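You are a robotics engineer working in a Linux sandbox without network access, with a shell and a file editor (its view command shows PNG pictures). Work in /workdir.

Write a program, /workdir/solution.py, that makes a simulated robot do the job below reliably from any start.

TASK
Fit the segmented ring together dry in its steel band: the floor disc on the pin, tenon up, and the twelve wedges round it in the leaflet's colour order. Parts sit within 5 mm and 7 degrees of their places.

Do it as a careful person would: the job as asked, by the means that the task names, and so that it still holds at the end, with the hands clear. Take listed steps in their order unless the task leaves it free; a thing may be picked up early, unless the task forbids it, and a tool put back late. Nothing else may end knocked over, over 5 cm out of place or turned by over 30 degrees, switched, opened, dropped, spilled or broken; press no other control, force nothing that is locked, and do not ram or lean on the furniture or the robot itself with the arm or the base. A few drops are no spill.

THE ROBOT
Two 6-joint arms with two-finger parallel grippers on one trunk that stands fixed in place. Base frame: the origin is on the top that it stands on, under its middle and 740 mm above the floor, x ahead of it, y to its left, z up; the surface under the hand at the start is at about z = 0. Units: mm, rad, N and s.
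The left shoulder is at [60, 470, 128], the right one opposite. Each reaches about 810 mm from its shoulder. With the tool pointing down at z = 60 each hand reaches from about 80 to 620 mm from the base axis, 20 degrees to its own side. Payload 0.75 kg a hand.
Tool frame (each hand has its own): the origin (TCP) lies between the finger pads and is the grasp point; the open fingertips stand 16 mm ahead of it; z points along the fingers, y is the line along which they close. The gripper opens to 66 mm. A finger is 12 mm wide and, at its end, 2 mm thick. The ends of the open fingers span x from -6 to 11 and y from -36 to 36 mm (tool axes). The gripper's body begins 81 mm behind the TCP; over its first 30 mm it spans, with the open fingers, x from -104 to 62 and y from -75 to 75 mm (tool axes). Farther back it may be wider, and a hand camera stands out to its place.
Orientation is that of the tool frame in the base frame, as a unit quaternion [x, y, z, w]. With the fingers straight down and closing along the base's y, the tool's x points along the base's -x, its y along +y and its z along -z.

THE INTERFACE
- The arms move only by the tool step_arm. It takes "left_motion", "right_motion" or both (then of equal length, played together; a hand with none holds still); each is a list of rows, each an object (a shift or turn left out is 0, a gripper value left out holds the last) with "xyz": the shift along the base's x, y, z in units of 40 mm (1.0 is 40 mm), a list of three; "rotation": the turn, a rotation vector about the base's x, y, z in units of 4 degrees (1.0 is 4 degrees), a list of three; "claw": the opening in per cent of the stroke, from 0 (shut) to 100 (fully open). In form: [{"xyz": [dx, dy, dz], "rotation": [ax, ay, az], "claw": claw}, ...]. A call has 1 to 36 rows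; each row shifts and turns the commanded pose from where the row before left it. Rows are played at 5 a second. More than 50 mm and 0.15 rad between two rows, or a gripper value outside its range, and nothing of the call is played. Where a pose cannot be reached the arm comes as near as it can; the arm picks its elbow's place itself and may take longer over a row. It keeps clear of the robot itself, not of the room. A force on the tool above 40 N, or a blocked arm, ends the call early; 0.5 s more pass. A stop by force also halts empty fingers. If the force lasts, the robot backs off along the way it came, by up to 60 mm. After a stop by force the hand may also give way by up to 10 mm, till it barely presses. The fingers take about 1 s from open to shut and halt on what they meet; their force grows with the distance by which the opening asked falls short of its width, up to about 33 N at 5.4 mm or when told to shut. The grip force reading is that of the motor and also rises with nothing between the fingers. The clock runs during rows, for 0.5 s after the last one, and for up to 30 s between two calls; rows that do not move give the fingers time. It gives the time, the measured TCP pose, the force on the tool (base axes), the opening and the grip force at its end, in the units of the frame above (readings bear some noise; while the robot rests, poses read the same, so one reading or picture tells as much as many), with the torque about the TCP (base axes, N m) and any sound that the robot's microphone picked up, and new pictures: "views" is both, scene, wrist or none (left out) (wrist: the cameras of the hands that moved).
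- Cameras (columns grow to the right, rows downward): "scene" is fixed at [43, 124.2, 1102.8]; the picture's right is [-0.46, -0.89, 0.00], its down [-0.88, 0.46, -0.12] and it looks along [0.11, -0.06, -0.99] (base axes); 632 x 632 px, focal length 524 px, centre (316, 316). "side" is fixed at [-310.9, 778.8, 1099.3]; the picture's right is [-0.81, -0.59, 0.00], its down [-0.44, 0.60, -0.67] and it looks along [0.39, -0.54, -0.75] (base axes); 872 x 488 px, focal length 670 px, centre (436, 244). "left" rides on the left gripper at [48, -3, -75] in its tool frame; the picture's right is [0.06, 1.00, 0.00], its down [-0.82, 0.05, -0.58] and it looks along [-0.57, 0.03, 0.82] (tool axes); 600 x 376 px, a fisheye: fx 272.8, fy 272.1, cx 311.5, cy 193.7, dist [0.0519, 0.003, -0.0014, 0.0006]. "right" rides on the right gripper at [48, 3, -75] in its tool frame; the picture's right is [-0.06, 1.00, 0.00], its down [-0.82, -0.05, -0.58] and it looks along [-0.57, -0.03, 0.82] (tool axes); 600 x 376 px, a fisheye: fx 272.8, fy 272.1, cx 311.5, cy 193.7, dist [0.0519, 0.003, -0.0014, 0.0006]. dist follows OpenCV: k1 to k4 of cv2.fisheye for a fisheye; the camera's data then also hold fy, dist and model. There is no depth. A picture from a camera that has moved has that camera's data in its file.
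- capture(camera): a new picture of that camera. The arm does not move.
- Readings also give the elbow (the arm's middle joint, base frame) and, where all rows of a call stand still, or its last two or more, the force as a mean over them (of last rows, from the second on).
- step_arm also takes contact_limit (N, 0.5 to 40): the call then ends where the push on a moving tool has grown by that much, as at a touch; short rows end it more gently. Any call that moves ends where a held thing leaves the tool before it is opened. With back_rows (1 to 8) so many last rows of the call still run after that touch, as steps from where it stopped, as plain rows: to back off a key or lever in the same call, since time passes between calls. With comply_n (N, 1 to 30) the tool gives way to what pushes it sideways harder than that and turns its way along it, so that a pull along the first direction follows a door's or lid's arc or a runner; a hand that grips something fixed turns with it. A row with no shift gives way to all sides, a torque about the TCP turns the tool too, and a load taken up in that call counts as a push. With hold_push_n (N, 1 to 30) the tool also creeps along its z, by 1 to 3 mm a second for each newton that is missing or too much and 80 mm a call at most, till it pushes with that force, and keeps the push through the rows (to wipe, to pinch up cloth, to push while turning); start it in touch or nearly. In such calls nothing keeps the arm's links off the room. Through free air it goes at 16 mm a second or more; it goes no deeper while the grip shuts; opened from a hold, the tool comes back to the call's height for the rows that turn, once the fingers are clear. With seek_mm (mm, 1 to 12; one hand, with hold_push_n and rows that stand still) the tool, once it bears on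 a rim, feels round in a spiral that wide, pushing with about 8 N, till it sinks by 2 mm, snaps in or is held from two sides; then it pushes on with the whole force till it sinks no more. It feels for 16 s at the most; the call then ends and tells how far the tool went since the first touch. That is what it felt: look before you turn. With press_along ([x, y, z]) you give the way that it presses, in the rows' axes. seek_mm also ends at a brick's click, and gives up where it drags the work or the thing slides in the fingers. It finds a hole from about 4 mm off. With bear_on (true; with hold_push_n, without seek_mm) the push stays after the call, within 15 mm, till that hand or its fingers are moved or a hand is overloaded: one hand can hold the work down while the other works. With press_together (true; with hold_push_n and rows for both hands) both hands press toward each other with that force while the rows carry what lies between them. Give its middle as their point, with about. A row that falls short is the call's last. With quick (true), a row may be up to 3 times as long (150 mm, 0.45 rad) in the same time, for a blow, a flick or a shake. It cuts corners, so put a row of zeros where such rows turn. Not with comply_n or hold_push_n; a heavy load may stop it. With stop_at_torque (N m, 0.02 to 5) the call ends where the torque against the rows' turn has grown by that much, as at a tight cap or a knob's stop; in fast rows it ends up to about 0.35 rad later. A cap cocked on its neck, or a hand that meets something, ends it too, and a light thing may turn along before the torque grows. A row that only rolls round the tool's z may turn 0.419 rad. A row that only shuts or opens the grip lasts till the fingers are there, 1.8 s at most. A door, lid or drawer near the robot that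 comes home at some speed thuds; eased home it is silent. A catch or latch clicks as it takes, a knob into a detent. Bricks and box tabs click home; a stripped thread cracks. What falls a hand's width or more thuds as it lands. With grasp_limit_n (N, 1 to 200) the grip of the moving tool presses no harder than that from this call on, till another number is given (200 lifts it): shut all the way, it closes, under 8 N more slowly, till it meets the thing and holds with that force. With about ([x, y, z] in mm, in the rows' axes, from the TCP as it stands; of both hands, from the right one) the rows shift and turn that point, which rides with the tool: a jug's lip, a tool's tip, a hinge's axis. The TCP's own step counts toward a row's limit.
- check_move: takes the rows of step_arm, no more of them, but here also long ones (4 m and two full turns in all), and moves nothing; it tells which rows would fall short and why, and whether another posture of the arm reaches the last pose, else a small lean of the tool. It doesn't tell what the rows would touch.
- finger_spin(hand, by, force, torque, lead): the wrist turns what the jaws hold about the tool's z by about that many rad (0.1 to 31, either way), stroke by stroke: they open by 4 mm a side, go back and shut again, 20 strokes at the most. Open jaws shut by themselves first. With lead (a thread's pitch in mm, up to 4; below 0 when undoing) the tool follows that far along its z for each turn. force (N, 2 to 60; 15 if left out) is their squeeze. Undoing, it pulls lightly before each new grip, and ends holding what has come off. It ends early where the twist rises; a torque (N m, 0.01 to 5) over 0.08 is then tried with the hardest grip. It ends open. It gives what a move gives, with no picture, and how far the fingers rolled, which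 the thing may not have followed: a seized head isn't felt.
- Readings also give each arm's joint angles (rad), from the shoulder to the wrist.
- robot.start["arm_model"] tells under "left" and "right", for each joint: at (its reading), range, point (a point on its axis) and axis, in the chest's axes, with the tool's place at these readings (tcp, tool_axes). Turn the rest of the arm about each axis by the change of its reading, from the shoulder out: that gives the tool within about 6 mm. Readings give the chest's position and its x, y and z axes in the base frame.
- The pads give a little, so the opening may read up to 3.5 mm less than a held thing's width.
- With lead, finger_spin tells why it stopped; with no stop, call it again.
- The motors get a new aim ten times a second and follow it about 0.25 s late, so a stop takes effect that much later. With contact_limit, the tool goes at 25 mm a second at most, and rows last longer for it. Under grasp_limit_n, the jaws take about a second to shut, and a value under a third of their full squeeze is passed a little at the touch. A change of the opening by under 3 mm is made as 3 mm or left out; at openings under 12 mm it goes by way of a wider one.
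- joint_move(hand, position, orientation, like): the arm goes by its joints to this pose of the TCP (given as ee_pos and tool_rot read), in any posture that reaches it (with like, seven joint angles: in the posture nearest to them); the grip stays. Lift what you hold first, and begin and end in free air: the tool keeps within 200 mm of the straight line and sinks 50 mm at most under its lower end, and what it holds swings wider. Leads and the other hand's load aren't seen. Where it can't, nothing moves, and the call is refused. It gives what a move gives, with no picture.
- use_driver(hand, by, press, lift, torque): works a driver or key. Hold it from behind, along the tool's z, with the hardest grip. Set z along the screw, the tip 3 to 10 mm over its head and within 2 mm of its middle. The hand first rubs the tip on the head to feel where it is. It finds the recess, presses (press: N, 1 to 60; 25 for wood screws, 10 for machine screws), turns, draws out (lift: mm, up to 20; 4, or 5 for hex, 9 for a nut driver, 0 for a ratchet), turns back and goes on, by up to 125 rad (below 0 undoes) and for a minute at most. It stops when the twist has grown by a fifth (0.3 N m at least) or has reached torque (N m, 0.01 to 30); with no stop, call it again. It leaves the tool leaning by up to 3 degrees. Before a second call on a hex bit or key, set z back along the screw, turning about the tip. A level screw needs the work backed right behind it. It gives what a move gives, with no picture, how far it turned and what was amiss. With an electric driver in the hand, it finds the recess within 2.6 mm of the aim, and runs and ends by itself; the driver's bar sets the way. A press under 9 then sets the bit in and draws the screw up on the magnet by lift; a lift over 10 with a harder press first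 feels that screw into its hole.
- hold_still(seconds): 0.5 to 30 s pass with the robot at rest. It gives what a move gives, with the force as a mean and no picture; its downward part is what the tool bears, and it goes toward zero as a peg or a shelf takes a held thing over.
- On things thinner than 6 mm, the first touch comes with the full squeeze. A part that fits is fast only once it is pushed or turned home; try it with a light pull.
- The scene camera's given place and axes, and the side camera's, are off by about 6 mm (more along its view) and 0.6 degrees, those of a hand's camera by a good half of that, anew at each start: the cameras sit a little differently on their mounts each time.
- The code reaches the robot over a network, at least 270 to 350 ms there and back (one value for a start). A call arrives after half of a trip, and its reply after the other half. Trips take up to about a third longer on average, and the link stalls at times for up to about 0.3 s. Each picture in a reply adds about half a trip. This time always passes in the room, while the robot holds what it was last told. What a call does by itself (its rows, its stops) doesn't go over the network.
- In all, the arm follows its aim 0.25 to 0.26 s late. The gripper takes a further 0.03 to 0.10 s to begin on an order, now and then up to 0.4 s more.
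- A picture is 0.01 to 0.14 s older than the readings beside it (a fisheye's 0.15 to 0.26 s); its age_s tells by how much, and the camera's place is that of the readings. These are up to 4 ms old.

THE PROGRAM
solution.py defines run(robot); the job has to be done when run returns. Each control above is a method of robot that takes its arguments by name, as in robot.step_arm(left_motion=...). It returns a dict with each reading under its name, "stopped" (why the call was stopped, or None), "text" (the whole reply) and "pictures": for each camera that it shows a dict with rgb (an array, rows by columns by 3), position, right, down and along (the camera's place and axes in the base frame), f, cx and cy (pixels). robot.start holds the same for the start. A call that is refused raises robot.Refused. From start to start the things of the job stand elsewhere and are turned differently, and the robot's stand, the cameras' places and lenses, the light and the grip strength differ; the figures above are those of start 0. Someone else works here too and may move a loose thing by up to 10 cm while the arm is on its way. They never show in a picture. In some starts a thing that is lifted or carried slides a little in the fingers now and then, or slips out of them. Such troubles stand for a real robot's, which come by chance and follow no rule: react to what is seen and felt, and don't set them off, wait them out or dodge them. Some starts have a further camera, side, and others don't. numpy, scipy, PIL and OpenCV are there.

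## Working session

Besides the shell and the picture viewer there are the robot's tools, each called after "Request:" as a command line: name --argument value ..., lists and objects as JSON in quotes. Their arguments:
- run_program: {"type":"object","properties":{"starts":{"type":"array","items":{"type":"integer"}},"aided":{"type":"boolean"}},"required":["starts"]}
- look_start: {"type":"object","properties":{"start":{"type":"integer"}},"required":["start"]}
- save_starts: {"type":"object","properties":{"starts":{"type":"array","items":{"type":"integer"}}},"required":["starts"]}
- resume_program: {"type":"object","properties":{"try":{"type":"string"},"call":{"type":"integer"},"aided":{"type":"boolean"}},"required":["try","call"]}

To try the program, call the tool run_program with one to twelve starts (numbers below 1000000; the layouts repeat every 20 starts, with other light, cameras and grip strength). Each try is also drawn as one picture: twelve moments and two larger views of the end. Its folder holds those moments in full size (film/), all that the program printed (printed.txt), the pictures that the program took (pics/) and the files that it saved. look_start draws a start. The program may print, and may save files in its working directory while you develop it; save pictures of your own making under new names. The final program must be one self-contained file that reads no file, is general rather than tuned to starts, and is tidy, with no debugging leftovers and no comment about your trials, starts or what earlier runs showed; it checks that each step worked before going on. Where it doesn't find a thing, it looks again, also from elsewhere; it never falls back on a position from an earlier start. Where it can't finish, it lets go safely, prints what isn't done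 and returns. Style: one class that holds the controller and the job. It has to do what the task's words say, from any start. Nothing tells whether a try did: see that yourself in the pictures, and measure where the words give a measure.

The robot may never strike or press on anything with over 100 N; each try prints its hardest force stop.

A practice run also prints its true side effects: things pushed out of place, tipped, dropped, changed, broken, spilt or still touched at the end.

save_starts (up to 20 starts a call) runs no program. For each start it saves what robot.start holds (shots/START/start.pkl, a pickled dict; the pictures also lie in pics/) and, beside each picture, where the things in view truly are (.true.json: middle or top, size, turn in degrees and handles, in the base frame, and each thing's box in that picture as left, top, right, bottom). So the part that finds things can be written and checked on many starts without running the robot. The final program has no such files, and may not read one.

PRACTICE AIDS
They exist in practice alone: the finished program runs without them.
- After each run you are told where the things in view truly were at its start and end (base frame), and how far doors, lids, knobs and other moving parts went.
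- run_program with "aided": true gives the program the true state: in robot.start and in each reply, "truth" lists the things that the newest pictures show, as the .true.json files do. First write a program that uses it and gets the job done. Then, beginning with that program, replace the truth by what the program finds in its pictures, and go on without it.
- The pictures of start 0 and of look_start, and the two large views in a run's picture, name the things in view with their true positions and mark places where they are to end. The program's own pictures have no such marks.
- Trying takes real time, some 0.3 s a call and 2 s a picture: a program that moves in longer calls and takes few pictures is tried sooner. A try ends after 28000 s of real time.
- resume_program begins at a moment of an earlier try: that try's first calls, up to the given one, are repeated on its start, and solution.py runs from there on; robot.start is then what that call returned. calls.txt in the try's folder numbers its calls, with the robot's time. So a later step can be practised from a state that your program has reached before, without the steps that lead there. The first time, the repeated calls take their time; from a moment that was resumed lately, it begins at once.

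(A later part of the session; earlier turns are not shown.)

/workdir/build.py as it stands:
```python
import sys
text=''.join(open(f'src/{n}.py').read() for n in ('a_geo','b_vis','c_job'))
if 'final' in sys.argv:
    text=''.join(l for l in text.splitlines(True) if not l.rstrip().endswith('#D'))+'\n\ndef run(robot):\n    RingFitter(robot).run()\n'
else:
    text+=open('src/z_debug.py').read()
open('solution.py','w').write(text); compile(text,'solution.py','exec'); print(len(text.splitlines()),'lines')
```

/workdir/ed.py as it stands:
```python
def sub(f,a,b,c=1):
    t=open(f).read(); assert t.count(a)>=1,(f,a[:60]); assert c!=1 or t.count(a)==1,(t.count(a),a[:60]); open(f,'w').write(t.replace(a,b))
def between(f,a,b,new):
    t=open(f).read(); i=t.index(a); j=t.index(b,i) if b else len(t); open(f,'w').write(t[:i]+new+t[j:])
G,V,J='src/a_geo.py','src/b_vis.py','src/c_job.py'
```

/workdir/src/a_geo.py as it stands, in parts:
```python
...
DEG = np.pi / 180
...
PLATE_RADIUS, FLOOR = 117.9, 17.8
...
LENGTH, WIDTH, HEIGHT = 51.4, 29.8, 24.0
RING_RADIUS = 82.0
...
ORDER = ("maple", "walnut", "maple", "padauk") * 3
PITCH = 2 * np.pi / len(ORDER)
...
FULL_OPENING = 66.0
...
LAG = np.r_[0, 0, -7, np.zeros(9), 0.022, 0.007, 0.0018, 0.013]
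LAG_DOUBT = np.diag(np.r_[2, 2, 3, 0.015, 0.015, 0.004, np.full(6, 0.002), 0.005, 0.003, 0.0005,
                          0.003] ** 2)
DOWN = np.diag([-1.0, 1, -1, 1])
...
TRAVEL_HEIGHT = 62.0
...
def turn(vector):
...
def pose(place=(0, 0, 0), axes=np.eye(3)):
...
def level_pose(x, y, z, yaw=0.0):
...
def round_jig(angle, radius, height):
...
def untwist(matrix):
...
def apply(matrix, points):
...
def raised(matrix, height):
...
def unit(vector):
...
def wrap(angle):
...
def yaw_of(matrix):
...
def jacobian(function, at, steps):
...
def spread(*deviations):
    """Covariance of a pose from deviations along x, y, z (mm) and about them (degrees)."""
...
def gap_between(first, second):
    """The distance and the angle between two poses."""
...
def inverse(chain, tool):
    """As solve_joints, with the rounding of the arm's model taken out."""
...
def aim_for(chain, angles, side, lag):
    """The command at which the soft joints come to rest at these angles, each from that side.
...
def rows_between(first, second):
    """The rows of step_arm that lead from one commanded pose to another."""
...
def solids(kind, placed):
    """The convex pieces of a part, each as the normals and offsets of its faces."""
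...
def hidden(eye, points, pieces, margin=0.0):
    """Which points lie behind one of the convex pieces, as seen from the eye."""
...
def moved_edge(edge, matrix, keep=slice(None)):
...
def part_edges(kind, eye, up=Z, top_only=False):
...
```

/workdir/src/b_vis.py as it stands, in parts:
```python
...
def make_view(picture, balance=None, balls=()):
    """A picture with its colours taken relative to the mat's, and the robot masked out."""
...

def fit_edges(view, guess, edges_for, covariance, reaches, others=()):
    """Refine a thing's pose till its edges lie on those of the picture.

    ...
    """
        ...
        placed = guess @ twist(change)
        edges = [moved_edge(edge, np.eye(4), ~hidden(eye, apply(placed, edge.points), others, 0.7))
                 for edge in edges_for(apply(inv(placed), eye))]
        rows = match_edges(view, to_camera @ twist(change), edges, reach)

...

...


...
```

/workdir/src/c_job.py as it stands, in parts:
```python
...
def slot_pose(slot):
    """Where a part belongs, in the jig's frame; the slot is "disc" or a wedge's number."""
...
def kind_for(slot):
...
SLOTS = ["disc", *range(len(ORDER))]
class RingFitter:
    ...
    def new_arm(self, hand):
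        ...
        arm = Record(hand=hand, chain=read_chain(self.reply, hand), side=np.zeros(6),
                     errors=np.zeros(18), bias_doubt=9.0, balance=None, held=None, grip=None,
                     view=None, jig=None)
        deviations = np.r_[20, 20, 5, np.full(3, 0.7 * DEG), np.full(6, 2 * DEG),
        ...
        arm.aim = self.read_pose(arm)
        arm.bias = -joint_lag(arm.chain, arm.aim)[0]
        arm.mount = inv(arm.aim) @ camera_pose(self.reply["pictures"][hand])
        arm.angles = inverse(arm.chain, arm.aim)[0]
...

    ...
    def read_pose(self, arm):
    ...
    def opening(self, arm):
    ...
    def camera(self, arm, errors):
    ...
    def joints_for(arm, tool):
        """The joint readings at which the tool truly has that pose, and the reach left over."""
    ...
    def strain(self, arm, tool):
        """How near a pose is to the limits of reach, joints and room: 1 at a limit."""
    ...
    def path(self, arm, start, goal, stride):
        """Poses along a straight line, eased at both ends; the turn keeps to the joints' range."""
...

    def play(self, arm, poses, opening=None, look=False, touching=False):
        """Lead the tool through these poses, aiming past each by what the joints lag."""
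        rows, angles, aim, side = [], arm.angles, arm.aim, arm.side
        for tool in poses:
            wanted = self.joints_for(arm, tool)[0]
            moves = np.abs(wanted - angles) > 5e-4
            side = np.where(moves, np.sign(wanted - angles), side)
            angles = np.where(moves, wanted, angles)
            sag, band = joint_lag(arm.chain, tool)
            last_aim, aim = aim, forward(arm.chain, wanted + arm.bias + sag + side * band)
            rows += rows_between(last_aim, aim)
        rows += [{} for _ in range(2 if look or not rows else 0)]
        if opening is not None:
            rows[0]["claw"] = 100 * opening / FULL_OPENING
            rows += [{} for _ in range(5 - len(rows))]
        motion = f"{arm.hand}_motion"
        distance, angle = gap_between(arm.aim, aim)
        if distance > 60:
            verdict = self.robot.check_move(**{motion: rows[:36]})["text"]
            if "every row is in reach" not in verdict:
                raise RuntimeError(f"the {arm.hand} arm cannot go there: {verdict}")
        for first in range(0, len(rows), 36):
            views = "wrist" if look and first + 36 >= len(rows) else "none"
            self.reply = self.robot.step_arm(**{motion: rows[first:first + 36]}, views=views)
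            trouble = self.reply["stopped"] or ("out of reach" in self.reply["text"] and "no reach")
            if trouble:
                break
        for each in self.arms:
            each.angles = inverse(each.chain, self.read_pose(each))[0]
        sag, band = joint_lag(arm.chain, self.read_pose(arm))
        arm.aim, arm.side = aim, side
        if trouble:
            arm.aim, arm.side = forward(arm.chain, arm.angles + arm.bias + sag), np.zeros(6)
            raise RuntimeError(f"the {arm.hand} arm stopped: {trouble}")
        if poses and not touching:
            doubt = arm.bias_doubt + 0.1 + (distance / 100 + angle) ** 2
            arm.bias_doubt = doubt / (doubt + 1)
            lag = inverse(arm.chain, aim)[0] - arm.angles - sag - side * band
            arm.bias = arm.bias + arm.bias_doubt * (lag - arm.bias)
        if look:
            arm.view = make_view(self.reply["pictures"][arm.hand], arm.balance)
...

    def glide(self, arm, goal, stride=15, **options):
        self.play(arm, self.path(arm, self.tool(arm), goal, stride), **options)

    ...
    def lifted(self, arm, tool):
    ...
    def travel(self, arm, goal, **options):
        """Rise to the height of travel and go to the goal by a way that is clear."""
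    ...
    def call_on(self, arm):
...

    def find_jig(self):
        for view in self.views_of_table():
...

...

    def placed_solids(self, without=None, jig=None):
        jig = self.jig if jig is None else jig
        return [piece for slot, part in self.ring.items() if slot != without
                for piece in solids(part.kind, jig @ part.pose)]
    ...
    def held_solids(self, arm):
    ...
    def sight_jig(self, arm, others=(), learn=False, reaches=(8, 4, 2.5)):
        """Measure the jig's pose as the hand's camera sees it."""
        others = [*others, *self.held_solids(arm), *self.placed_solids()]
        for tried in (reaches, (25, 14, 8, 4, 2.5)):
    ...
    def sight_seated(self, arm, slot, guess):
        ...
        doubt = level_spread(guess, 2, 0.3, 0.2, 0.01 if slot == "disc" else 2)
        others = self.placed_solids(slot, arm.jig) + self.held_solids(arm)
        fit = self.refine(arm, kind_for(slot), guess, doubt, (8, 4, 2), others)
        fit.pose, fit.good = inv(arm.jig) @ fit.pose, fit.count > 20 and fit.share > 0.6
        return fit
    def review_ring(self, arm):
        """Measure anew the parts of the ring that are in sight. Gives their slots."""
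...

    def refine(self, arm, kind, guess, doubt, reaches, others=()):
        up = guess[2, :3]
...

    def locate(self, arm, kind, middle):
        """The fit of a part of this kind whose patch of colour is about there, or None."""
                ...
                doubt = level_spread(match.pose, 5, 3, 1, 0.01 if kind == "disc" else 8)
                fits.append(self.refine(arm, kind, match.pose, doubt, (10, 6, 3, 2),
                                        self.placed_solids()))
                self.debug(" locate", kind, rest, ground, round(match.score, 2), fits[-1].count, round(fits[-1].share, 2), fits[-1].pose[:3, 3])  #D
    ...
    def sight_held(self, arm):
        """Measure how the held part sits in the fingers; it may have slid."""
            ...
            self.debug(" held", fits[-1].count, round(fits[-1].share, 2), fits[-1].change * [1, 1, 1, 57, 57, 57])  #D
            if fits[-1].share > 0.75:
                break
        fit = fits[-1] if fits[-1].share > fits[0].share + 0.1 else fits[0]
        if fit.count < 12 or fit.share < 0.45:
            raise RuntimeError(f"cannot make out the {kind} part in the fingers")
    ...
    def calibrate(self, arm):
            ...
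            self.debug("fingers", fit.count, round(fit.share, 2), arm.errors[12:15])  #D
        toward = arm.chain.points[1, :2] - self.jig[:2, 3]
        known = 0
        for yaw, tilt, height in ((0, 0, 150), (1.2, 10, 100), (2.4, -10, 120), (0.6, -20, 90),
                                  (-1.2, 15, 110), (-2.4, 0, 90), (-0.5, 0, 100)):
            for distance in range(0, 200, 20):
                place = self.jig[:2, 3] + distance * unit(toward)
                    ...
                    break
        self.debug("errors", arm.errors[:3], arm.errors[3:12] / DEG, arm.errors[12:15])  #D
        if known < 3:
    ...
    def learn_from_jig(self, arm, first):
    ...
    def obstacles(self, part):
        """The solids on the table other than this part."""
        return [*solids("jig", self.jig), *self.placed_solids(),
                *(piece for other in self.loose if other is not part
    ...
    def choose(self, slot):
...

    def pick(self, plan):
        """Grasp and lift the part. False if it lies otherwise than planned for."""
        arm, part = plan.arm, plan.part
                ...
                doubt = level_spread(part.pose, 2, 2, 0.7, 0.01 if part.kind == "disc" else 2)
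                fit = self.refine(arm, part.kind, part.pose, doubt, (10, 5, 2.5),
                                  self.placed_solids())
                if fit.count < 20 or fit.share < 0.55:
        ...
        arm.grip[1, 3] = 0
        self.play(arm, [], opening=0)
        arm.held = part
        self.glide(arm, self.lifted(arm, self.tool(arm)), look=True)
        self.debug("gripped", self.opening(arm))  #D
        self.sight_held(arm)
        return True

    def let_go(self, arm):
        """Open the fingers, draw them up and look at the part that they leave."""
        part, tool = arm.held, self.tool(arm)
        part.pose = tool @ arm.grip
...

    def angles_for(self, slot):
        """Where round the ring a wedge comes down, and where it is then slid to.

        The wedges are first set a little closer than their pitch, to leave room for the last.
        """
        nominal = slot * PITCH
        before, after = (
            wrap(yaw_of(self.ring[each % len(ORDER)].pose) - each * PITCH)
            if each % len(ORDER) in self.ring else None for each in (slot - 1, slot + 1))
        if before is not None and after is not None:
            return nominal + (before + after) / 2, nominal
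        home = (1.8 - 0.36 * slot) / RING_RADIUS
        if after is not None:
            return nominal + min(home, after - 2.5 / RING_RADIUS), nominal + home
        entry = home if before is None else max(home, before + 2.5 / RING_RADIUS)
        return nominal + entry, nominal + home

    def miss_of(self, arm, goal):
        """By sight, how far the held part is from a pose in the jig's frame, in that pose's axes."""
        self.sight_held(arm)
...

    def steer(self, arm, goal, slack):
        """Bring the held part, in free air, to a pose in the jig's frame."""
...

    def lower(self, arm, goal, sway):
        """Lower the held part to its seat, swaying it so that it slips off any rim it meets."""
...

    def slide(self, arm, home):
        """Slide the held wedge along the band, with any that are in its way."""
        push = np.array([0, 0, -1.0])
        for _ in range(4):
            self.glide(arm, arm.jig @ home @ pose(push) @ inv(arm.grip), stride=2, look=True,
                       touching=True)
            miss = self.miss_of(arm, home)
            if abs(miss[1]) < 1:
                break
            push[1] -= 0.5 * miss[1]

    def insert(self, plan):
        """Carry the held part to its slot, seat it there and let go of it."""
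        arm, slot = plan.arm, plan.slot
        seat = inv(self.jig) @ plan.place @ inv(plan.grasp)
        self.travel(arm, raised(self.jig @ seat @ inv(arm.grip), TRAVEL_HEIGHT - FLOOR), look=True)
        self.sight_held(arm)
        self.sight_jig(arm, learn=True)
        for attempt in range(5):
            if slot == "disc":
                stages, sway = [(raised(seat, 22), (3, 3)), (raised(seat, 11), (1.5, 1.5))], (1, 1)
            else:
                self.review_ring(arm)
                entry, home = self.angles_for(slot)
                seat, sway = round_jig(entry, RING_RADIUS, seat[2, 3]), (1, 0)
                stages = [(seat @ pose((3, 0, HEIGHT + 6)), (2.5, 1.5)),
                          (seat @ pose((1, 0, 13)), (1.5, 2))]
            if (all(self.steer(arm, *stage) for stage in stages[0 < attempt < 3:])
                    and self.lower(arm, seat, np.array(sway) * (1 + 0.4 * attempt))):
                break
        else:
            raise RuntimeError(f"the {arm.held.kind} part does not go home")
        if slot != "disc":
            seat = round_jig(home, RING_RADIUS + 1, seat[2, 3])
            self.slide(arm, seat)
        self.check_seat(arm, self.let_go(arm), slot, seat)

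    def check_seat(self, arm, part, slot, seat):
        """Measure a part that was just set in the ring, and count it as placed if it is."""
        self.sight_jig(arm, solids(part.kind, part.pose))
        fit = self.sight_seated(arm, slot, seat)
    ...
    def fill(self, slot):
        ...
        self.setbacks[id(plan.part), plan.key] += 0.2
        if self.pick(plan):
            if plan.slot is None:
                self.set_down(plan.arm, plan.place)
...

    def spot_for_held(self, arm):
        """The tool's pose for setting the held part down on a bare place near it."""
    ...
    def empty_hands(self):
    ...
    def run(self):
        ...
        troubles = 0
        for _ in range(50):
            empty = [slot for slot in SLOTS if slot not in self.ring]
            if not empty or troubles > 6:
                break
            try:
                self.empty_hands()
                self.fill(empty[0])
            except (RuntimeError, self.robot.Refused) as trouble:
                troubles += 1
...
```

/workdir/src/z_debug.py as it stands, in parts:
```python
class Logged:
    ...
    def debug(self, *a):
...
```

```bash
cd /workdir && python3 - <<'E'
from ed import *
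# ---- lag filter
sub(J,'''                     errors=np.zeros(18), bias_doubt=9.0, balance=None, held=None, grip=None,
                     view=None, jig=None)''','''                     errors=np.zeros(18), lag=LAG, lag_doubt=LAG_DOUBT,
                     view=None, balance=None, jig=None, held=None, grip=None)''')
sub(J,"        arm.bias = -joint_lag(arm.chain, arm.aim)[0]\n","")
between(J,'    def play(','    def glide(','''    def play(self, arm, poses, opening=None, look=False, touching=False):
        """Lead the tool through these poses, aiming past each by what the joints lag."""
        rows, angles, aim, side = [], arm.angles, arm.aim, arm.side
        for tool in poses:
            wanted = self.joints_for(arm, tool)[0]
            moves = np.abs(wanted - angles) > 5e-4
            side = np.where(moves, np.sign(wanted - angles), side)
            angles = np.where(moves, wanted, angles)
            last_aim, aim = aim, aim_for(arm.chain, wanted, side, arm.lag)
            rows += rows_between(last_aim, aim)
        rows += [{} for _ in range(2 if look or not rows else 0)]
        if opening is not None:
            rows[0]["claw"] = 100 * opening / FULL_OPENING
            rows += [{} for _ in range(5 - len(rows))]
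        trouble = self.send(arm, rows, look, check=gap_between(arm.aim, aim)[0] > 60)
        if trouble:
            arm.side = np.zeros(6)
            arm.aim = aim_for(arm.chain, arm.angles, arm.side, arm.lag)
            arm.lag_doubt = arm.lag_doubt + np.pad(spread(3, 3, 6, 0.8, 0.8, 0.4), (0, 10))
            raise RuntimeError(f"the {arm.hand} arm stopped: {trouble}")
        if poses and not touching:
            self.learn_lag(arm, aim, side)
        arm.aim, arm.side = aim, side
        if look:
            arm.view = make_view(self.reply["pictures"][arm.hand], arm.balance)
            arm.balance, arm.view.pose = arm.view.balance, self.camera(arm, arm.errors)

    def send(self, arm, rows, look, check):
        """Have the robot play the rows. Gives the reason if it did not play them all."""
        motion, trouble = f"{arm.hand}_motion", None
        if check:
            verdict = self.robot.check_move(**{motion: rows[:36]})["text"]
            if "every row is in reach" not in verdict:
                raise RuntimeError(f"the {arm.hand} arm cannot go there: {verdict}")
        while rows and not trouble:
            now, rows = rows[:36], rows[36:]
            self.reply = self.robot.step_arm(**{motion: now},
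                                             views="wrist" if look and not rows else "none")
            trouble = self.reply["stopped"] or ("out of reach" in self.reply["text"] and "no reach")
        for each in self.arms:
            each.angles = inverse(each.chain, self.read_pose(each))[0]
        return trouble

    @staticmethod
    def learn_lag(arm, aim, side):
        """A Kalman step on the arm's lag, from where it has come to rest at this command."""
        def miss(lag):
            return untwist(inv(aim) @ aim_for(arm.chain, arm.angles, side, lag))

        distance, angle = gap_between(arm.aim, aim)
        drift = np.pad(np.eye(6), (6, 4)) * 1e-6 * (0.3 + distance / 300 + angle / 2)
        doubt = arm.lag_doubt + drift
        slopes = jacobian(miss, arm.lag, np.full(16, 1e-5))
        gain = doubt @ slopes.T @ inv(slopes @ doubt @ slopes.T + spread(1, 1, 1.5, 0.2, 0.2, 0.2))
        arm.lag, arm.lag_doubt = arm.lag - gain @ miss(arm.lag), doubt - gain @ slopes @ doubt

''')
# ---- creases whose lower face is hidden
sub(V,'''        edges = [moved_edge(edge, np.eye(4), ~hidden(eye, apply(placed, edge.points), others, 0.7))
                 for edge in edges_for(apply(inv(placed), eye))]
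''','''        edges = list(in_sight(edges_for(apply(inv(placed), eye)), placed, eye, others))
''')
sub(V,'def fit_edges(','''def in_sight(edges, placed, eye, others):
    """The stretches of the edges that the other solids leave in sight.

    A crease whose lower face is hidden shows as an outline.
    """
    for edge in edges:
        points, (kind, colour) = apply(placed, edge.points), edge.look
        shows = ~hidden(eye, points, others, 0.7)
        if kind == "crease":
            covered = hidden(eye, points - 7 * Z, others, 0.7)
            outline = Record(**{**vars(edge), "look": ("outline", colour)})
            yield moved_edge(outline, np.eye(4), shows & covered)
            shows &= ~covered
        yield moved_edge(edge, np.eye(4), shows)


def fit_edges(''')
sub(J,'''    def placed_solids(self, without=None, jig=None):
        jig = self.jig if jig is None else jig
        return''','''    def placed_solids(self, jig, without=None):
        return''')
sub(J,'''*self.held_solids(arm), *self.placed_solids()]''','''*self.held_solids(arm), *self.placed_solids(self.jig)]''')
sub(J,"self.placed_solids(slot, arm.jig)","self.placed_solids(arm.jig, slot)")
sub(J,'''        fit = self.refine(arm, kind_for(slot), guess, doubt, (8, 4, 2), others)
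        fit.pose, fit.good = inv(arm.jig) @ fit.pose, fit.count > 20 and fit.share > 0.6''','''        fit = fit_edges(arm.view, guess, lambda eye: part_edges(kind_for(slot), eye, top_only=True),
                        doubt, (8, 4, 2), others)
        fit.pose, fit.good = inv(arm.jig) @ fit.pose, fit.count > 20 and fit.share > 0.55''')
between(J,'    def refine(','    def locate','''    def refine(self, arm, kind, guess, doubt, reaches):
        up = guess[2, :3]
        return fit_edges(arm.view, guess, lambda eye: part_edges(kind, eye, up), doubt, reaches,
                         self.placed_solids(arm.jig))

''')
sub(J,'''(10, 6, 3, 2),
                                        self.placed_solids()))''','(10, 6, 3, 2)))')
sub(J,'''(10, 5, 2.5),
                                  self.placed_solids())''','(10, 5, 2.5))')
sub(J,'''*solids("jig", self.jig), *self.placed_solids(),''','''*solids("jig", self.jig), *self.placed_solids(self.jig),''')
sub(J,'''            if fits[-1].share > 0.75:
                break
        fit = fits[-1] if fits[-1].share > fits[0].share + 0.1 else fits[0]
        if fit.count < 12 or fit.share < 0.45:''','''            if fits[-1].share > 0.7:
                break
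        fit = fits[-1] if fits[-1].share > max(0.7, fits[0].share + 0.2) else fits[0]
        if fit.count < 12 or fit.share < 0.45:''')

# ---- views of the jig
between(J,'        toward = arm.chain.points[1, :2] - self.jig[:2, 3]','        self.debug("errors"','''        known = 0
        for _ in self.views_of_jig(arm):
            known += self.learn_from_jig(arm, first=not known)
''')
sub(J,'    def find_jig(self):','''    def views_of_jig(self, arm):
        """Pictures of the jig by a hand's camera, from all round."""
        self.call_on(arm)
        toward = arm.chain.points[1, :2] - self.jig[:2, 3]
        for yaw, tilt, height in ((0, 0, 150), (1.2, 10, 100), (2.4, -10, 120), (0.6, -20, 90),
                                  (-1.2, 15, 110), (-2.4, 0, 90), (-0.5, 0, 100)):
            for distance in range(0, 200, 20):
                place = self.jig[:2, 3] + distance * unit(toward)
                goal = (level_pose(*place, height, np.arctan2(*-toward[::-1]) + yaw) @ DOWN
                        @ pose(axes=turn(Y * tilt * DEG)) @ pose(-25 * X))
                if self.strain(arm, goal) < 0.4:
                    self.travel(arm, goal, opening=FULL_OPENING, look=True)
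                    yield arm.view
                    break

    def find_jig(self):''')

# ---- insertion
between(J,'    def angles_for','    def miss_of','''    def angles_for(self, slot):
        """Where round the ring a wedge comes down, and where it is then set.

        The wedges are set a little closer than their pitch, which leaves room for the last.
        """
        nominal = slot * PITCH
        before, after = (
            wrap(yaw_of(self.ring[each % len(ORDER)].pose) - each * PITCH)
            if each % len(ORDER) in self.ring else None for each in (slot - 1, slot + 1))
        if before is not None and after is not None:
            return (nominal + (before + after) / 2,) * 2
        entry = home = (1.8 - 0.25 * slot) / RING_RADIUS
        if before is not None:
            entry = max(home, before + 2 / RING_RADIUS)
        if after is not None:
            entry = min(home, after - 2 / RING_RADIUS)
        return nominal + entry, nominal + home

''')
between(J,'    def steer(','    def lower(','''    def steer(self, arm, way, slack):
        """Lead the held part along poses in the jig's frame. False if it lands on something."""
        for _ in range(4):
            tools = [self.tool(arm)] + [arm.jig @ each @ inv(arm.grip) for each in way]
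            self.play(arm, [tool for first, second in zip(tools, tools[1:])
                            for tool in self.path(arm, first, second, 6)], look=True)
            way = way[-1:]
            miss = self.miss_of(arm, way[0])
            if miss[2] > 7 or (np.abs(miss) < [*slack, 4, 0.03, 0.03, 0.03]).all():
                break
        return miss[2] < 7

''')
between(J,'    def slide(','    def check_seat','''    def slide(self, arm, home):
        """Slide the held wedge along the band, with any that are in its way, and set it down."""
        push = np.array([0, 0, 1.5])
        for _ in range(5):
            miss = (inv(arm.jig @ home) @ self.tool(arm) @ arm.grip)[1, 3]
            if abs(miss) < 1.3:
                break
            self.glide(arm, arm.jig @ home @ pose(push) @ inv(arm.grip), stride=2, look=True,
                       touching=True)
            push[1] -= 0.7 * self.miss_of(arm, home)[1]

    def seat_part(self, arm, slot, seat, attempt):
        """One attempt to bring the held part down into its slot. Gives the seat if it is in."""
        if slot == "disc":
            stages = [([raised(seat, 24)], (3, 3)), ([raised(seat, 12)], (1.8, 1.8))]
        else:
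            self.review_ring(arm)
            entry, seat = (round_jig(angle, RING_RADIUS, seat[2, 3])
                           for angle in self.angles_for(slot))
            out = 8 if len(self.ring) > 1 else 0
            stages = [([entry @ pose((out, 0, HEIGHT + 7))], (3, 1.8)),
                      ([entry @ pose((out, 0, 15)), seat @ pose((0.5, 0, 13))], (2, 2))]
        sway = np.array([1, slot == "disc"]) * (1 + 0.4 * attempt)
        if all(self.steer(arm, *stage) for stage in stages) and self.lower(arm, seat, sway):
            return seat
        return None

    def insert(self, plan):
        """Carry the held part to its slot, seat it there and let go of it."""
        arm, slot = plan.arm, plan.slot
        planned = inv(self.jig) @ plan.place @ inv(plan.grasp)
        for attempt in range(4):
            above = raised(self.jig @ planned, TRAVEL_HEIGHT - FLOOR)
            self.travel(arm, above @ inv(arm.grip), look=True)
            self.sight_held(arm)
            self.sight_jig(arm, learn=True)
            seat = self.seat_part(arm, slot, planned, attempt)
            if seat is not None:
                break
        else:
            raise RuntimeError(f"the {arm.held.kind} part does not go home")
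        if slot != "disc":
            self.slide(arm, seat)
        self.check_seat(arm, self.let_go(arm), slot, seat)

''')
# ---- pick split into grasp and lift
sub(J,'''    def pick(self, plan):
        """Grasp and lift the part. False if it lies otherwise than planned for."""''','''    def grasp(self, plan):
        """Close the fingers on the part. False if it lies otherwise than planned for."""''')
sub(J,'''        self.play(arm, [], opening=0)
        arm.held = part
        self.glide(arm, self.lifted(arm, self.tool(arm)), look=True)
        self.debug("gripped", self.opening(arm))  #D
        self.sight_held(arm)
        return True
''','''        self.play(arm, [], opening=0)
        arm.held = part
        return True

    def lift(self, arm):
        tool = self.tool(arm)
        self.glide(arm, self.lifted(arm, tool), stride=10, look=True)
        self.debug("gripped", self.opening(arm))  #D
        self.sight_held(arm)
''')
sub(J,'''        if self.pick(plan):
''','''        if self.grasp(plan):
            self.lift(plan.arm)
''')
sub(J,'    def spot_for_held','''    def inspect(self):
        """Measure the whole ring. A part that is not seated counts as loose again."""
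        unseen = set(self.ring)
        for arm in sorted(self.arms, key=lambda arm: norm(arm.chain.points[1] - self.jig[:3, 3])):
            for _ in self.views_of_jig(arm):
                self.sight_jig(arm)
                unseen -= set(self.review_ring(arm))
                if not unseen:
                    return
        for slot in unseen:
            self.loosen(slot)

    def loosen(self, slot):
        part = self.ring.pop(slot)
        part.pose, part.seen = self.jig @ part.pose, False
        self.loose.append(part)

    def misfit(self, slot):
        """How far a placed part is from its place, as a share of what is allowed."""
        distance, angle = gap_between(slot_pose(slot), self.ring[slot].pose)
        return max(distance / 5, angle / (7 * DEG))

    def adjust(self, slot):
        """Take hold of a seated wedge again and slide it to its place."""
        self.loosen(slot)
        plan = self.choose(slot)
        if plan is not None and plan.slot == slot and self.grasp(plan):
            arm = plan.arm
            self.play(arm, [], look=True)
            self.miss_of(arm, slot_pose(slot))
            self.slide(arm, slot_pose(slot))
            self.check_seat(arm, self.let_go(arm), slot, slot_pose(slot))

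    def advance(self):
        """Take the next step of the job. True if none is left."""
        self.empty_hands()
        empty = [slot for slot in SLOTS if slot not in self.ring]
        if empty:
            self.fill(empty[0])
            return False
        self.inspect()
        if len(self.ring) < len(SLOTS):
            return False
        worst = max(SLOTS[1:], key=self.misfit)
        self.debug("INSPECT", np.array([untwist(inv(slot_pose(s)) @ self.ring[s].pose)[1] for s in SLOTS]), worst, self.misfit(worst))  #D
        if self.misfit(worst) > 0.65:
            self.adjust(worst)
            return False
        return True

    def spot_for_held''')
between(J,'        for _ in range(50):','            except (RuntimeError','''        for _ in range(50):
            try:
                if troubles > 6 or self.advance():
                    break
''')
E
python3 build.py && python3 -c "import solution"
```

```text
1590 lines
```

Request:
run_program --starts '[0,1,2,3,5,6]'

```text
start 0: the program ran to its end; ended at 668 s after 247 calls; force stops 0; side effects: none; picture: runs/011_start0/film.png
truly, at the start (base frame, mm): walnut floor disc middle [416.0, 352.0, 12.0], turned -89.0 degrees; maple wedge middle [389.0, -200.0, 12.0], turned -177.0 degrees; padauk wedge middle [127.0, -208.0, 12.0], turned 32.0 degrees; walnut wedge middle [213.0, -225.0, 12.0], turned -1.0 degrees; maple wedge middle [486.0, -274.0, 12.0], turned -16.0 degrees; padauk wedge middle [314.0, -109.0, 12.0], turned -25.0 degrees; walnut wedge middle [238.0, -335.0, 12.0], turned -12.0 degrees; maple wedge middle [431.0, -54.0, 12.0], turned -178.0 degrees; maple wedge middle [298.0, -212.0, 12.0], turned -112.0 degrees; walnut wedge middle [122.0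, 307.0, 12.0], turned 111.0 degrees; maple wedge middle [67.0, 109.0, 12.0], turned 141.0 degrees; maple wedge middle [135.0, -30.0, 12.0], turned -99.0 degrees; padauk wedge middle [403.0, 183.0, 12.0], turned 57.0 degrees; leaflet middle [582.0, 22.0, 133.0], turned -93.0 degrees; small plywood quarter middle [346.0, 600.0, 6.0], turned -90.0 degrees
truly, at the end (base frame, mm): walnut floor disc middle [308.0, 70.0, 30.0], turned -2.0 degrees; maple wedge middle [349.0, -2.0, 30.0], turned -150.0 degrees; padauk wedge middle [379.0, 28.0, 30.0], turned -120.0 degrees; walnut wedge middle [237.0, 113.0, 30.0], turned 59.0 degrees; maple wedge middle [267.0, 0.0, 30.0], turned 150.0 degrees; padauk wedge middle [237.0, 31.0, 30.0], turned 120.0 degrees; walnut wedge middle [308.0, -11.0, 30.0], turned 179.0 degrees; maple wedge middle [391.0, 71.0, 30.0], turned -89.0 degrees; maple wedge middle [226.0, 72.0, 30.0], turned 89.0 degrees; walnut wedge middle [380.0, 112.0, 30.0], turned -60.0 degrees; maple wedge middle [268.0, 142.0, 30.0], turned 30.0 degrees; maple wedge middle [350.0, 141.0, 30.0], turned -30.0 degrees; padauk wedge middle [309.0, 152.0, 30.0], turned 0.0 degrees; small plywood quarter middle [241.0, 600.0, 6.0], turned -90.0 degrees; small plywood quarter middle [346.0, 600.0, 6.0], turned -90.0 degrees; t-nut board middle [288.0, -665.0, 9.0], turned -90.0 degrees
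placed 13 calls 247 clock 667.8

start 1: the program ran to its end; ended at 710 s after 273 calls; force stops 0; side effects: none; picture: runs/011_start1/film.png
truly, at the start (base frame, mm): walnut floor disc middle [549.0, 133.0, 12.0], turned 60.0 degrees; maple wedge middle [323.0, -351.0, 12.0], turned -162.0 degrees; padauk wedge middle [235.0, -461.0, 12.0], turned 143.0 degrees; walnut wedge middle [181.0, -112.0, 12.0], turned -7.0 degrees; maple wedge middle [458.0, -410.0, 12.0], turned -111.0 degrees; padauk wedge middle [462.0, -317.0, 12.0], turned -98.0 degrees; walnut wedge middle [167.0, -213.0, 12.0], turned 96.0 degrees; maple wedge middle [357.0, -458.0, 12.0], turned 114.0 degrees; maple wedge middle [427.0, -488.0, 12.0], turned 47.0 degrees; walnut wedge middle [281.0, 198.0, 12.0], turned 122.0 degrees; maple wedge middle [359.0, 45.0, 12.0], turned -162.0 degrees; maple wedge middle [220.0, 124.0, 12.0], turned 165.0 degrees; padauk wedge middle [487.0, -32.0, 12.0], turned -173.0 degrees; small plywood quarter middle [291.0, 350.0, 6.0], turned -90.0 degrees; leaflet middle [641.0, -235.0, 133.0], turned -87.0 degrees; small plywood quarter middle [396.0, 350.0, 6.0], turned -90.0 degrees
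truly, at the end (base frame, mm): walnut floor disc middle [358.0, -180.0, 30.0], turned 150.0 degrees; maple wedge middle [315.0, -251.0, 30.0], turned 149.0 degrees; padauk wedge middle [429.0, -221.0, 30.0], turned -120.0 degrees; walnut wedge middle [287.0, -138.0, 30.0], turned 60.0 degrees; maple wedge middle [318.0, -109.0, 30.0], turned 30.0 degrees; padauk wedge middle [359.0, -98.0, 30.0], turned 0.0 degrees; walnut wedge middle [356.0, -262.0, 30.0], turned 180.0 degrees; maple wedge middle [277.0, -179.0, 30.0], turned 89.0 degrees; maple wedge middle [399.0, -251.0, 30.0], turned -150.0 degrees; walnut wedge middle [429.0, -138.0, 30.0], turned -60.0 degrees; maple wedge middle [441.0, -179.0, 30.0], turned -90.0 degrees; maple wedge middle [399.0, -109.0, 30.0], turned -30.0 degrees; padauk wedge middle [287.0, -220.0, 30.0], turned 119.0 degrees; small plywood quarter middle [291.0, 350.0, 6.0], turned -90.0 degrees; small plywood quarter middle [396.0, 350.0, 6.0], turned -90.0 degrees; small plywood quarter middle [501.0, 340.0, 6.0], turned -90.0 degrees
placed 13 calls 273 clock 709.5

start 2: the program ran to its end; ended at 606 s after 233 calls; force stops 0; side effects: none; picture: runs/011_start2/film.png
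truly, at the start (base frame, mm): walnut floor disc middle [514.0, 305.0, 12.0], turned -30.0 degrees; maple wedge middle [188.0, 93.0, 12.0], turned 103.0 degrees; padauk wedge middle [157.0, -292.0, 12.0], turned -40.0 degrees; walnut wedge middle [426.0, -145.0, 12.0], turned 35.0 degrees; maple wedge middle [494.0, -130.0, 12.0], turned 86.0 degrees; padauk wedge middle [479.0, -56.0, 12.0], turned 89.0 degrees; walnut wedge middle [401.0, -294.0, 12.0], turned 33.0 degrees; maple wedge middle [439.0, -219.0, 12.0], turned -23.0 degrees; maple wedge middle [526.0, -328.0, 12.0], turned 136.0 degrees; walnut wedge middle [264.0, 170.0, 12.0], turned 9.0 degrees; maple wedge middle [301.0, 249.0, 12.0], turned 78.0 degrees; maple wedge middle [188.0, -72.0, 12.0], turned 52.0 degrees; padauk wedge middle [252.0, 365.0, 12.0], turned -133.0 degrees; leaflet middle [643.0, -40.0, 133.0], turned -90.0 degrees
truly, at the end (base frame, mm): walnut floor disc middle [358.0, 20.0, 30.0], turned 30.0 degrees; maple wedge middle [317.0, 92.0, 30.0], turned 30.0 degrees; padauk wedge middle [429.0, -22.0, 30.0], turned -119.0 degrees; walnut wedge middle [287.0, 62.0, 30.0], turned 60.0 degrees; maple wedge middle [398.0, -51.0, 30.0], turned -150.0 degrees; padauk wedge middle [286.0, -20.0, 30.0], turned 119.0 degrees; walnut wedge middle [356.0, -62.0, 30.0], turned 180.0 degrees; maple wedge middle [316.0, -51.0, 30.0], turned 149.0 degrees; maple wedge middle [276.0, 21.0, 30.0], turned 90.0 degrees; walnut wedge middle [429.0, 61.0, 30.0], turned -59.0 degrees; maple wedge middle [441.0, 21.0, 30.0], turned -89.0 degrees; maple wedge middle [399.0, 91.0, 30.0], turned -30.0 degrees; padauk wedge middle [358.0, 102.0, 30.0], turned 0.0 degrees; small plywood quarter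 middle [291.0, 550.0, 6.0], turned -90.0 degrees; small plywood quarter middle [396.0, 550.0, 6.0], turned -90.0 degrees; small plywood quarter middle [501.0, 540.0, 6.0], turned -90.0 degrees
placed 13 calls 233 clock 605.5

start 3: the program ran to its end; ended at 607 s after 234 calls; force stops 0; side effects: none; picture: runs/011_start3/film.png
truly, at the start (base frame, mm): walnut floor disc middle [550.0, 354.0, 12.0], turned -108.0 degrees; maple wedge middle [106.0, 84.0, 12.0], turned 118.0 degrees; padauk wedge middle [331.0, -264.0, 12.0], turned -113.0 degrees; walnut wedge middle [442.0, -202.0, 12.0], turned -44.0 degrees; maple wedge middle [230.0, -72.0, 12.0], turned 15.0 degrees; padauk wedge middle [455.0, 53.0, 12.0], turned 83.0 degrees; walnut wedge middle [145.0, -129.0, 12.0], turned 41.0 degrees; maple wedge middle [418.0, -100.0, 12.0], turned 9.0 degrees; maple wedge middle [360.0, -196.0, 12.0], turned 18.0 degrees; walnut wedge middle [351.0, 242.0, 12.0], turned 0.0 degrees; maple wedge middle [239.0, 230.0, 12.0], turned -9.0 degrees; maple wedge middle [297.0, 422.0, 12.0], turned -7.0 degrees; padauk wedge middle [263.0, 303.0, 12.0], turned -158.0 degrees; leaflet middle [589.0, 5.0, 133.0], turned -89.0 degrees; small plywood quarter middle [346.0, 600.0, 6.0], turned -90.0 degrees; small plywood quarter middle [241.0, 600.0, 6.0], turned -90.0 degrees
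truly, at the end (base frame, mm): walnut floor disc middle [308.0, 70.0, 30.0], turned -12.0 degrees; maple wedge middle [268.0, 141.0, 30.0], turned 30.0 degrees; padauk wedge middle [237.0, 30.0, 30.0], turned 120.0 degrees; walnut wedge middle [237.0, 112.0, 30.0], turned 60.0 degrees; maple wedge middle [266.0, 0.0, 30.0], turned 150.0 degrees; padauk wedge middle [309.0, 151.0, 30.0], turned 0.0 degrees; walnut wedge middle [307.0, -12.0, 30.0], turned 179.0 degrees; maple wedge middle [226.0, 71.0, 30.0], turned 90.0 degrees; maple wedge middle [349.0, -1.0, 30.0], turned -150.0 degrees; walnut wedge middle [379.0, 111.0, 30.0], turned -59.0 degrees; maple wedge middle [390.0, 70.0, 30.0], turned -89.0 degrees; maple wedge middle [350.0, 141.0, 30.0], turned -29.0 degrees; padauk wedge middle [380.0, 29.0, 30.0], turned -120.0 degrees; small plywood quarter middle [241.0, 600.0, 6.0], turned -90.0 degrees; small plywood quarter middle [346.0, 600.0, 6.0], turned -90.0 degrees; t-nut board middle [288.0, -665.0, 9.0], turned -90.0 degrees
placed 13 calls 234 clock 606.6

start 5: the program ran to its end; ended at 627 s after 250 calls; force stops 0; side effects: none; picture: runs/011_start5/film.png
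truly, at the start (base frame, mm): walnut floor disc middle [378.0, 338.0, 12.0], turned 167.0 degrees; maple wedge middle [154.0, 93.0, 12.0], turned -158.0 degrees; padauk wedge middle [277.0, -158.0, 12.0], turned 146.0 degrees; walnut wedge middle [425.0, -198.0, 12.0], turned 109.0 degrees; maple wedge middle [258.0, -310.0, 12.0], turned -27.0 degrees; padauk wedge middle [139.0, -281.0, 12.0], turned -136.0 degrees; walnut wedge middle [143.0, -26.0, 12.0], turned 62.0 degrees; maple wedge middle [458.0, -103.0, 12.0], turned 96.0 degrees; maple wedge middle [304.0, -228.0, 12.0], turned -3.0 degrees; walnut wedge middle [345.0, 185.0, 12.0], turned 46.0 degrees; maple wedge middle [178.0, 348.0, 12.0], turned 106.0 degrees; maple wedge middle [27.0, 107.0, 12.0], turned 157.0 degrees; padauk wedge middle [251.0, 326.0, 12.0], turned 44.0 degrees; leaflet middle [593.0, -40.0, 133.0], turned -90.0 degrees; small plywood quarter middle [346.0, 550.0, 6.0], turned -90.0 degrees; small plywood quarter middle [451.0, 540.0, 6.0], turned -90.0 degrees
truly, at the end (base frame, mm): walnut floor disc middle [308.0, 20.0, 30.0], turned -102.0 degrees; maple wedge middle [391.0, 20.0, 30.0], turned -90.0 degrees; padauk wedge middle [379.0, -20.0, 30.0], turned -120.0 degrees; walnut wedge middle [307.0, -62.0, 30.0], turned 179.0 degrees; maple wedge middle [267.0, -50.0, 30.0], turned 150.0 degrees; padauk wedge middle [237.0, -20.0, 30.0], turned 120.0 degrees; walnut wedge middle [380.0, 61.0, 30.0], turned -60.0 degrees; maple wedge middle [226.0, 22.0, 30.0], turned 90.0 degrees; maple wedge middle [348.0, -51.0, 30.0], turned -150.0 degrees; walnut wedge middle [237.0, 63.0, 30.0], turned 60.0 degrees; maple wedge middle [350.0, 91.0, 30.0], turned -30.0 degrees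; maple wedge middle [268.0, 91.0, 30.0], turned 30.0 degrees; padauk wedge middle [309.0, 102.0, 30.0], turned 0.0 degrees; small plywood quarter middle [241.0, 550.0, 6.0], turned -90.0 degrees; small plywood quarter middle [346.0, 550.0, 6.0], turned -90.0 degrees; small plywood quarter middle [451.0, 540.0, 6.0], turned -90.0 degrees
Setback: the left arm stopped: stopped in row 10 (left hand): the held thing left the tool; the commanded pose is now the measured one
Setback: the walnut part does not sit in its place
placed 13 calls 250 clock 627.2

start 6: the program ran to its end; ended at 537 s after 289 calls; force stops 0; side effects: none; picture: runs/011_start6/film.png
truly, at the start (base frame, mm): walnut floor disc middle [479.0, 390.0, 12.0], turned -175.0 degrees; maple wedge middle [306.0, 245.0, 12.0], turned 107.0 degrees; padauk wedge middle [191.0, -169.0, 12.0], turned 103.0 degrees; walnut wedge middle [216.0, -270.0, 12.0], turned 14.0 degrees; maple wedge middle [439.0, -32.0, 12.0], turned -108.0 degrees; padauk wedge middle [174.0, -39.0, 12.0], turned 165.0 degrees; walnut wedge middle [402.0, -209.0, 12.0], turned -3.0 degrees; maple wedge middle [406.0, -286.0, 12.0], turned 147.0 degrees; maple wedge middle [351.0, -92.0, 12.0], turned 85.0 degrees; walnut wedge middle [398.0, 241.0, 12.0], turned -102.0 degrees; maple wedge middle [201.0, 195.0, 12.0], turned 35.0 degrees; maple wedge middle [125.0, 296.0, 12.0], turned 103.0 degrees; padauk wedge middle [340.0, 323.0, 12.0], turned 144.0 degrees; leaflet middle [585.0, 18.0, 133.0], turned -91.0 degrees; small plywood quarter middle [346.0, 600.0, 6.0], turned -90.0 degrees; small plywood quarter middle [451.0, 590.0, 6.0], turned -90.0 degrees
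truly, at the end (base frame, mm): walnut floor disc middle [428.0, 306.0, 26.0], turned 97.0 degrees; maple wedge middle [306.0, 245.0, 12.0], turned 107.0 degrees; padauk wedge middle [191.0, -169.0, 12.0], turned 103.0 degrees; walnut wedge middle [216.0, -270.0, 12.0], turned 14.0 degrees; maple wedge middle [439.0, -32.0, 12.0], turned -108.0 degrees; padauk wedge middle [174.0, -39.0, 12.0], turned 165.0 degrees; walnut wedge middle [402.0, -209.0, 12.0], turned -3.0 degrees; maple wedge middle [406.0, -286.0, 12.0], turned 147.0 degrees; maple wedge middle [351.0, -92.0, 12.0], turned 85.0 degrees; walnut wedge middle [398.0, 241.0, 12.0], turned -102.0 degrees; maple wedge middle [201.0, 195.0, 12.0], turned 35.0 degrees; maple wedge middle [125.0, 296.0, 12.0], turned 103.0 degrees; padauk wedge middle [340.0, 323.0, 12.0], turned 144.0 degrees; small plywood quarter middle [346.0, 600.0, 6.0], turned -90.0 degrees; small plywood quarter middle [241.0, 600.0, 6.0], turned -90.0 degrees; t-nut board middle [288.0, -665.0, 9.0], turned -90.0 degrees
Setback: the left arm stopped: stopped in row 16 (left hand): the held thing left the tool; the commanded pose is now the measured one
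placed 0 calls 289 clock 536.6
```

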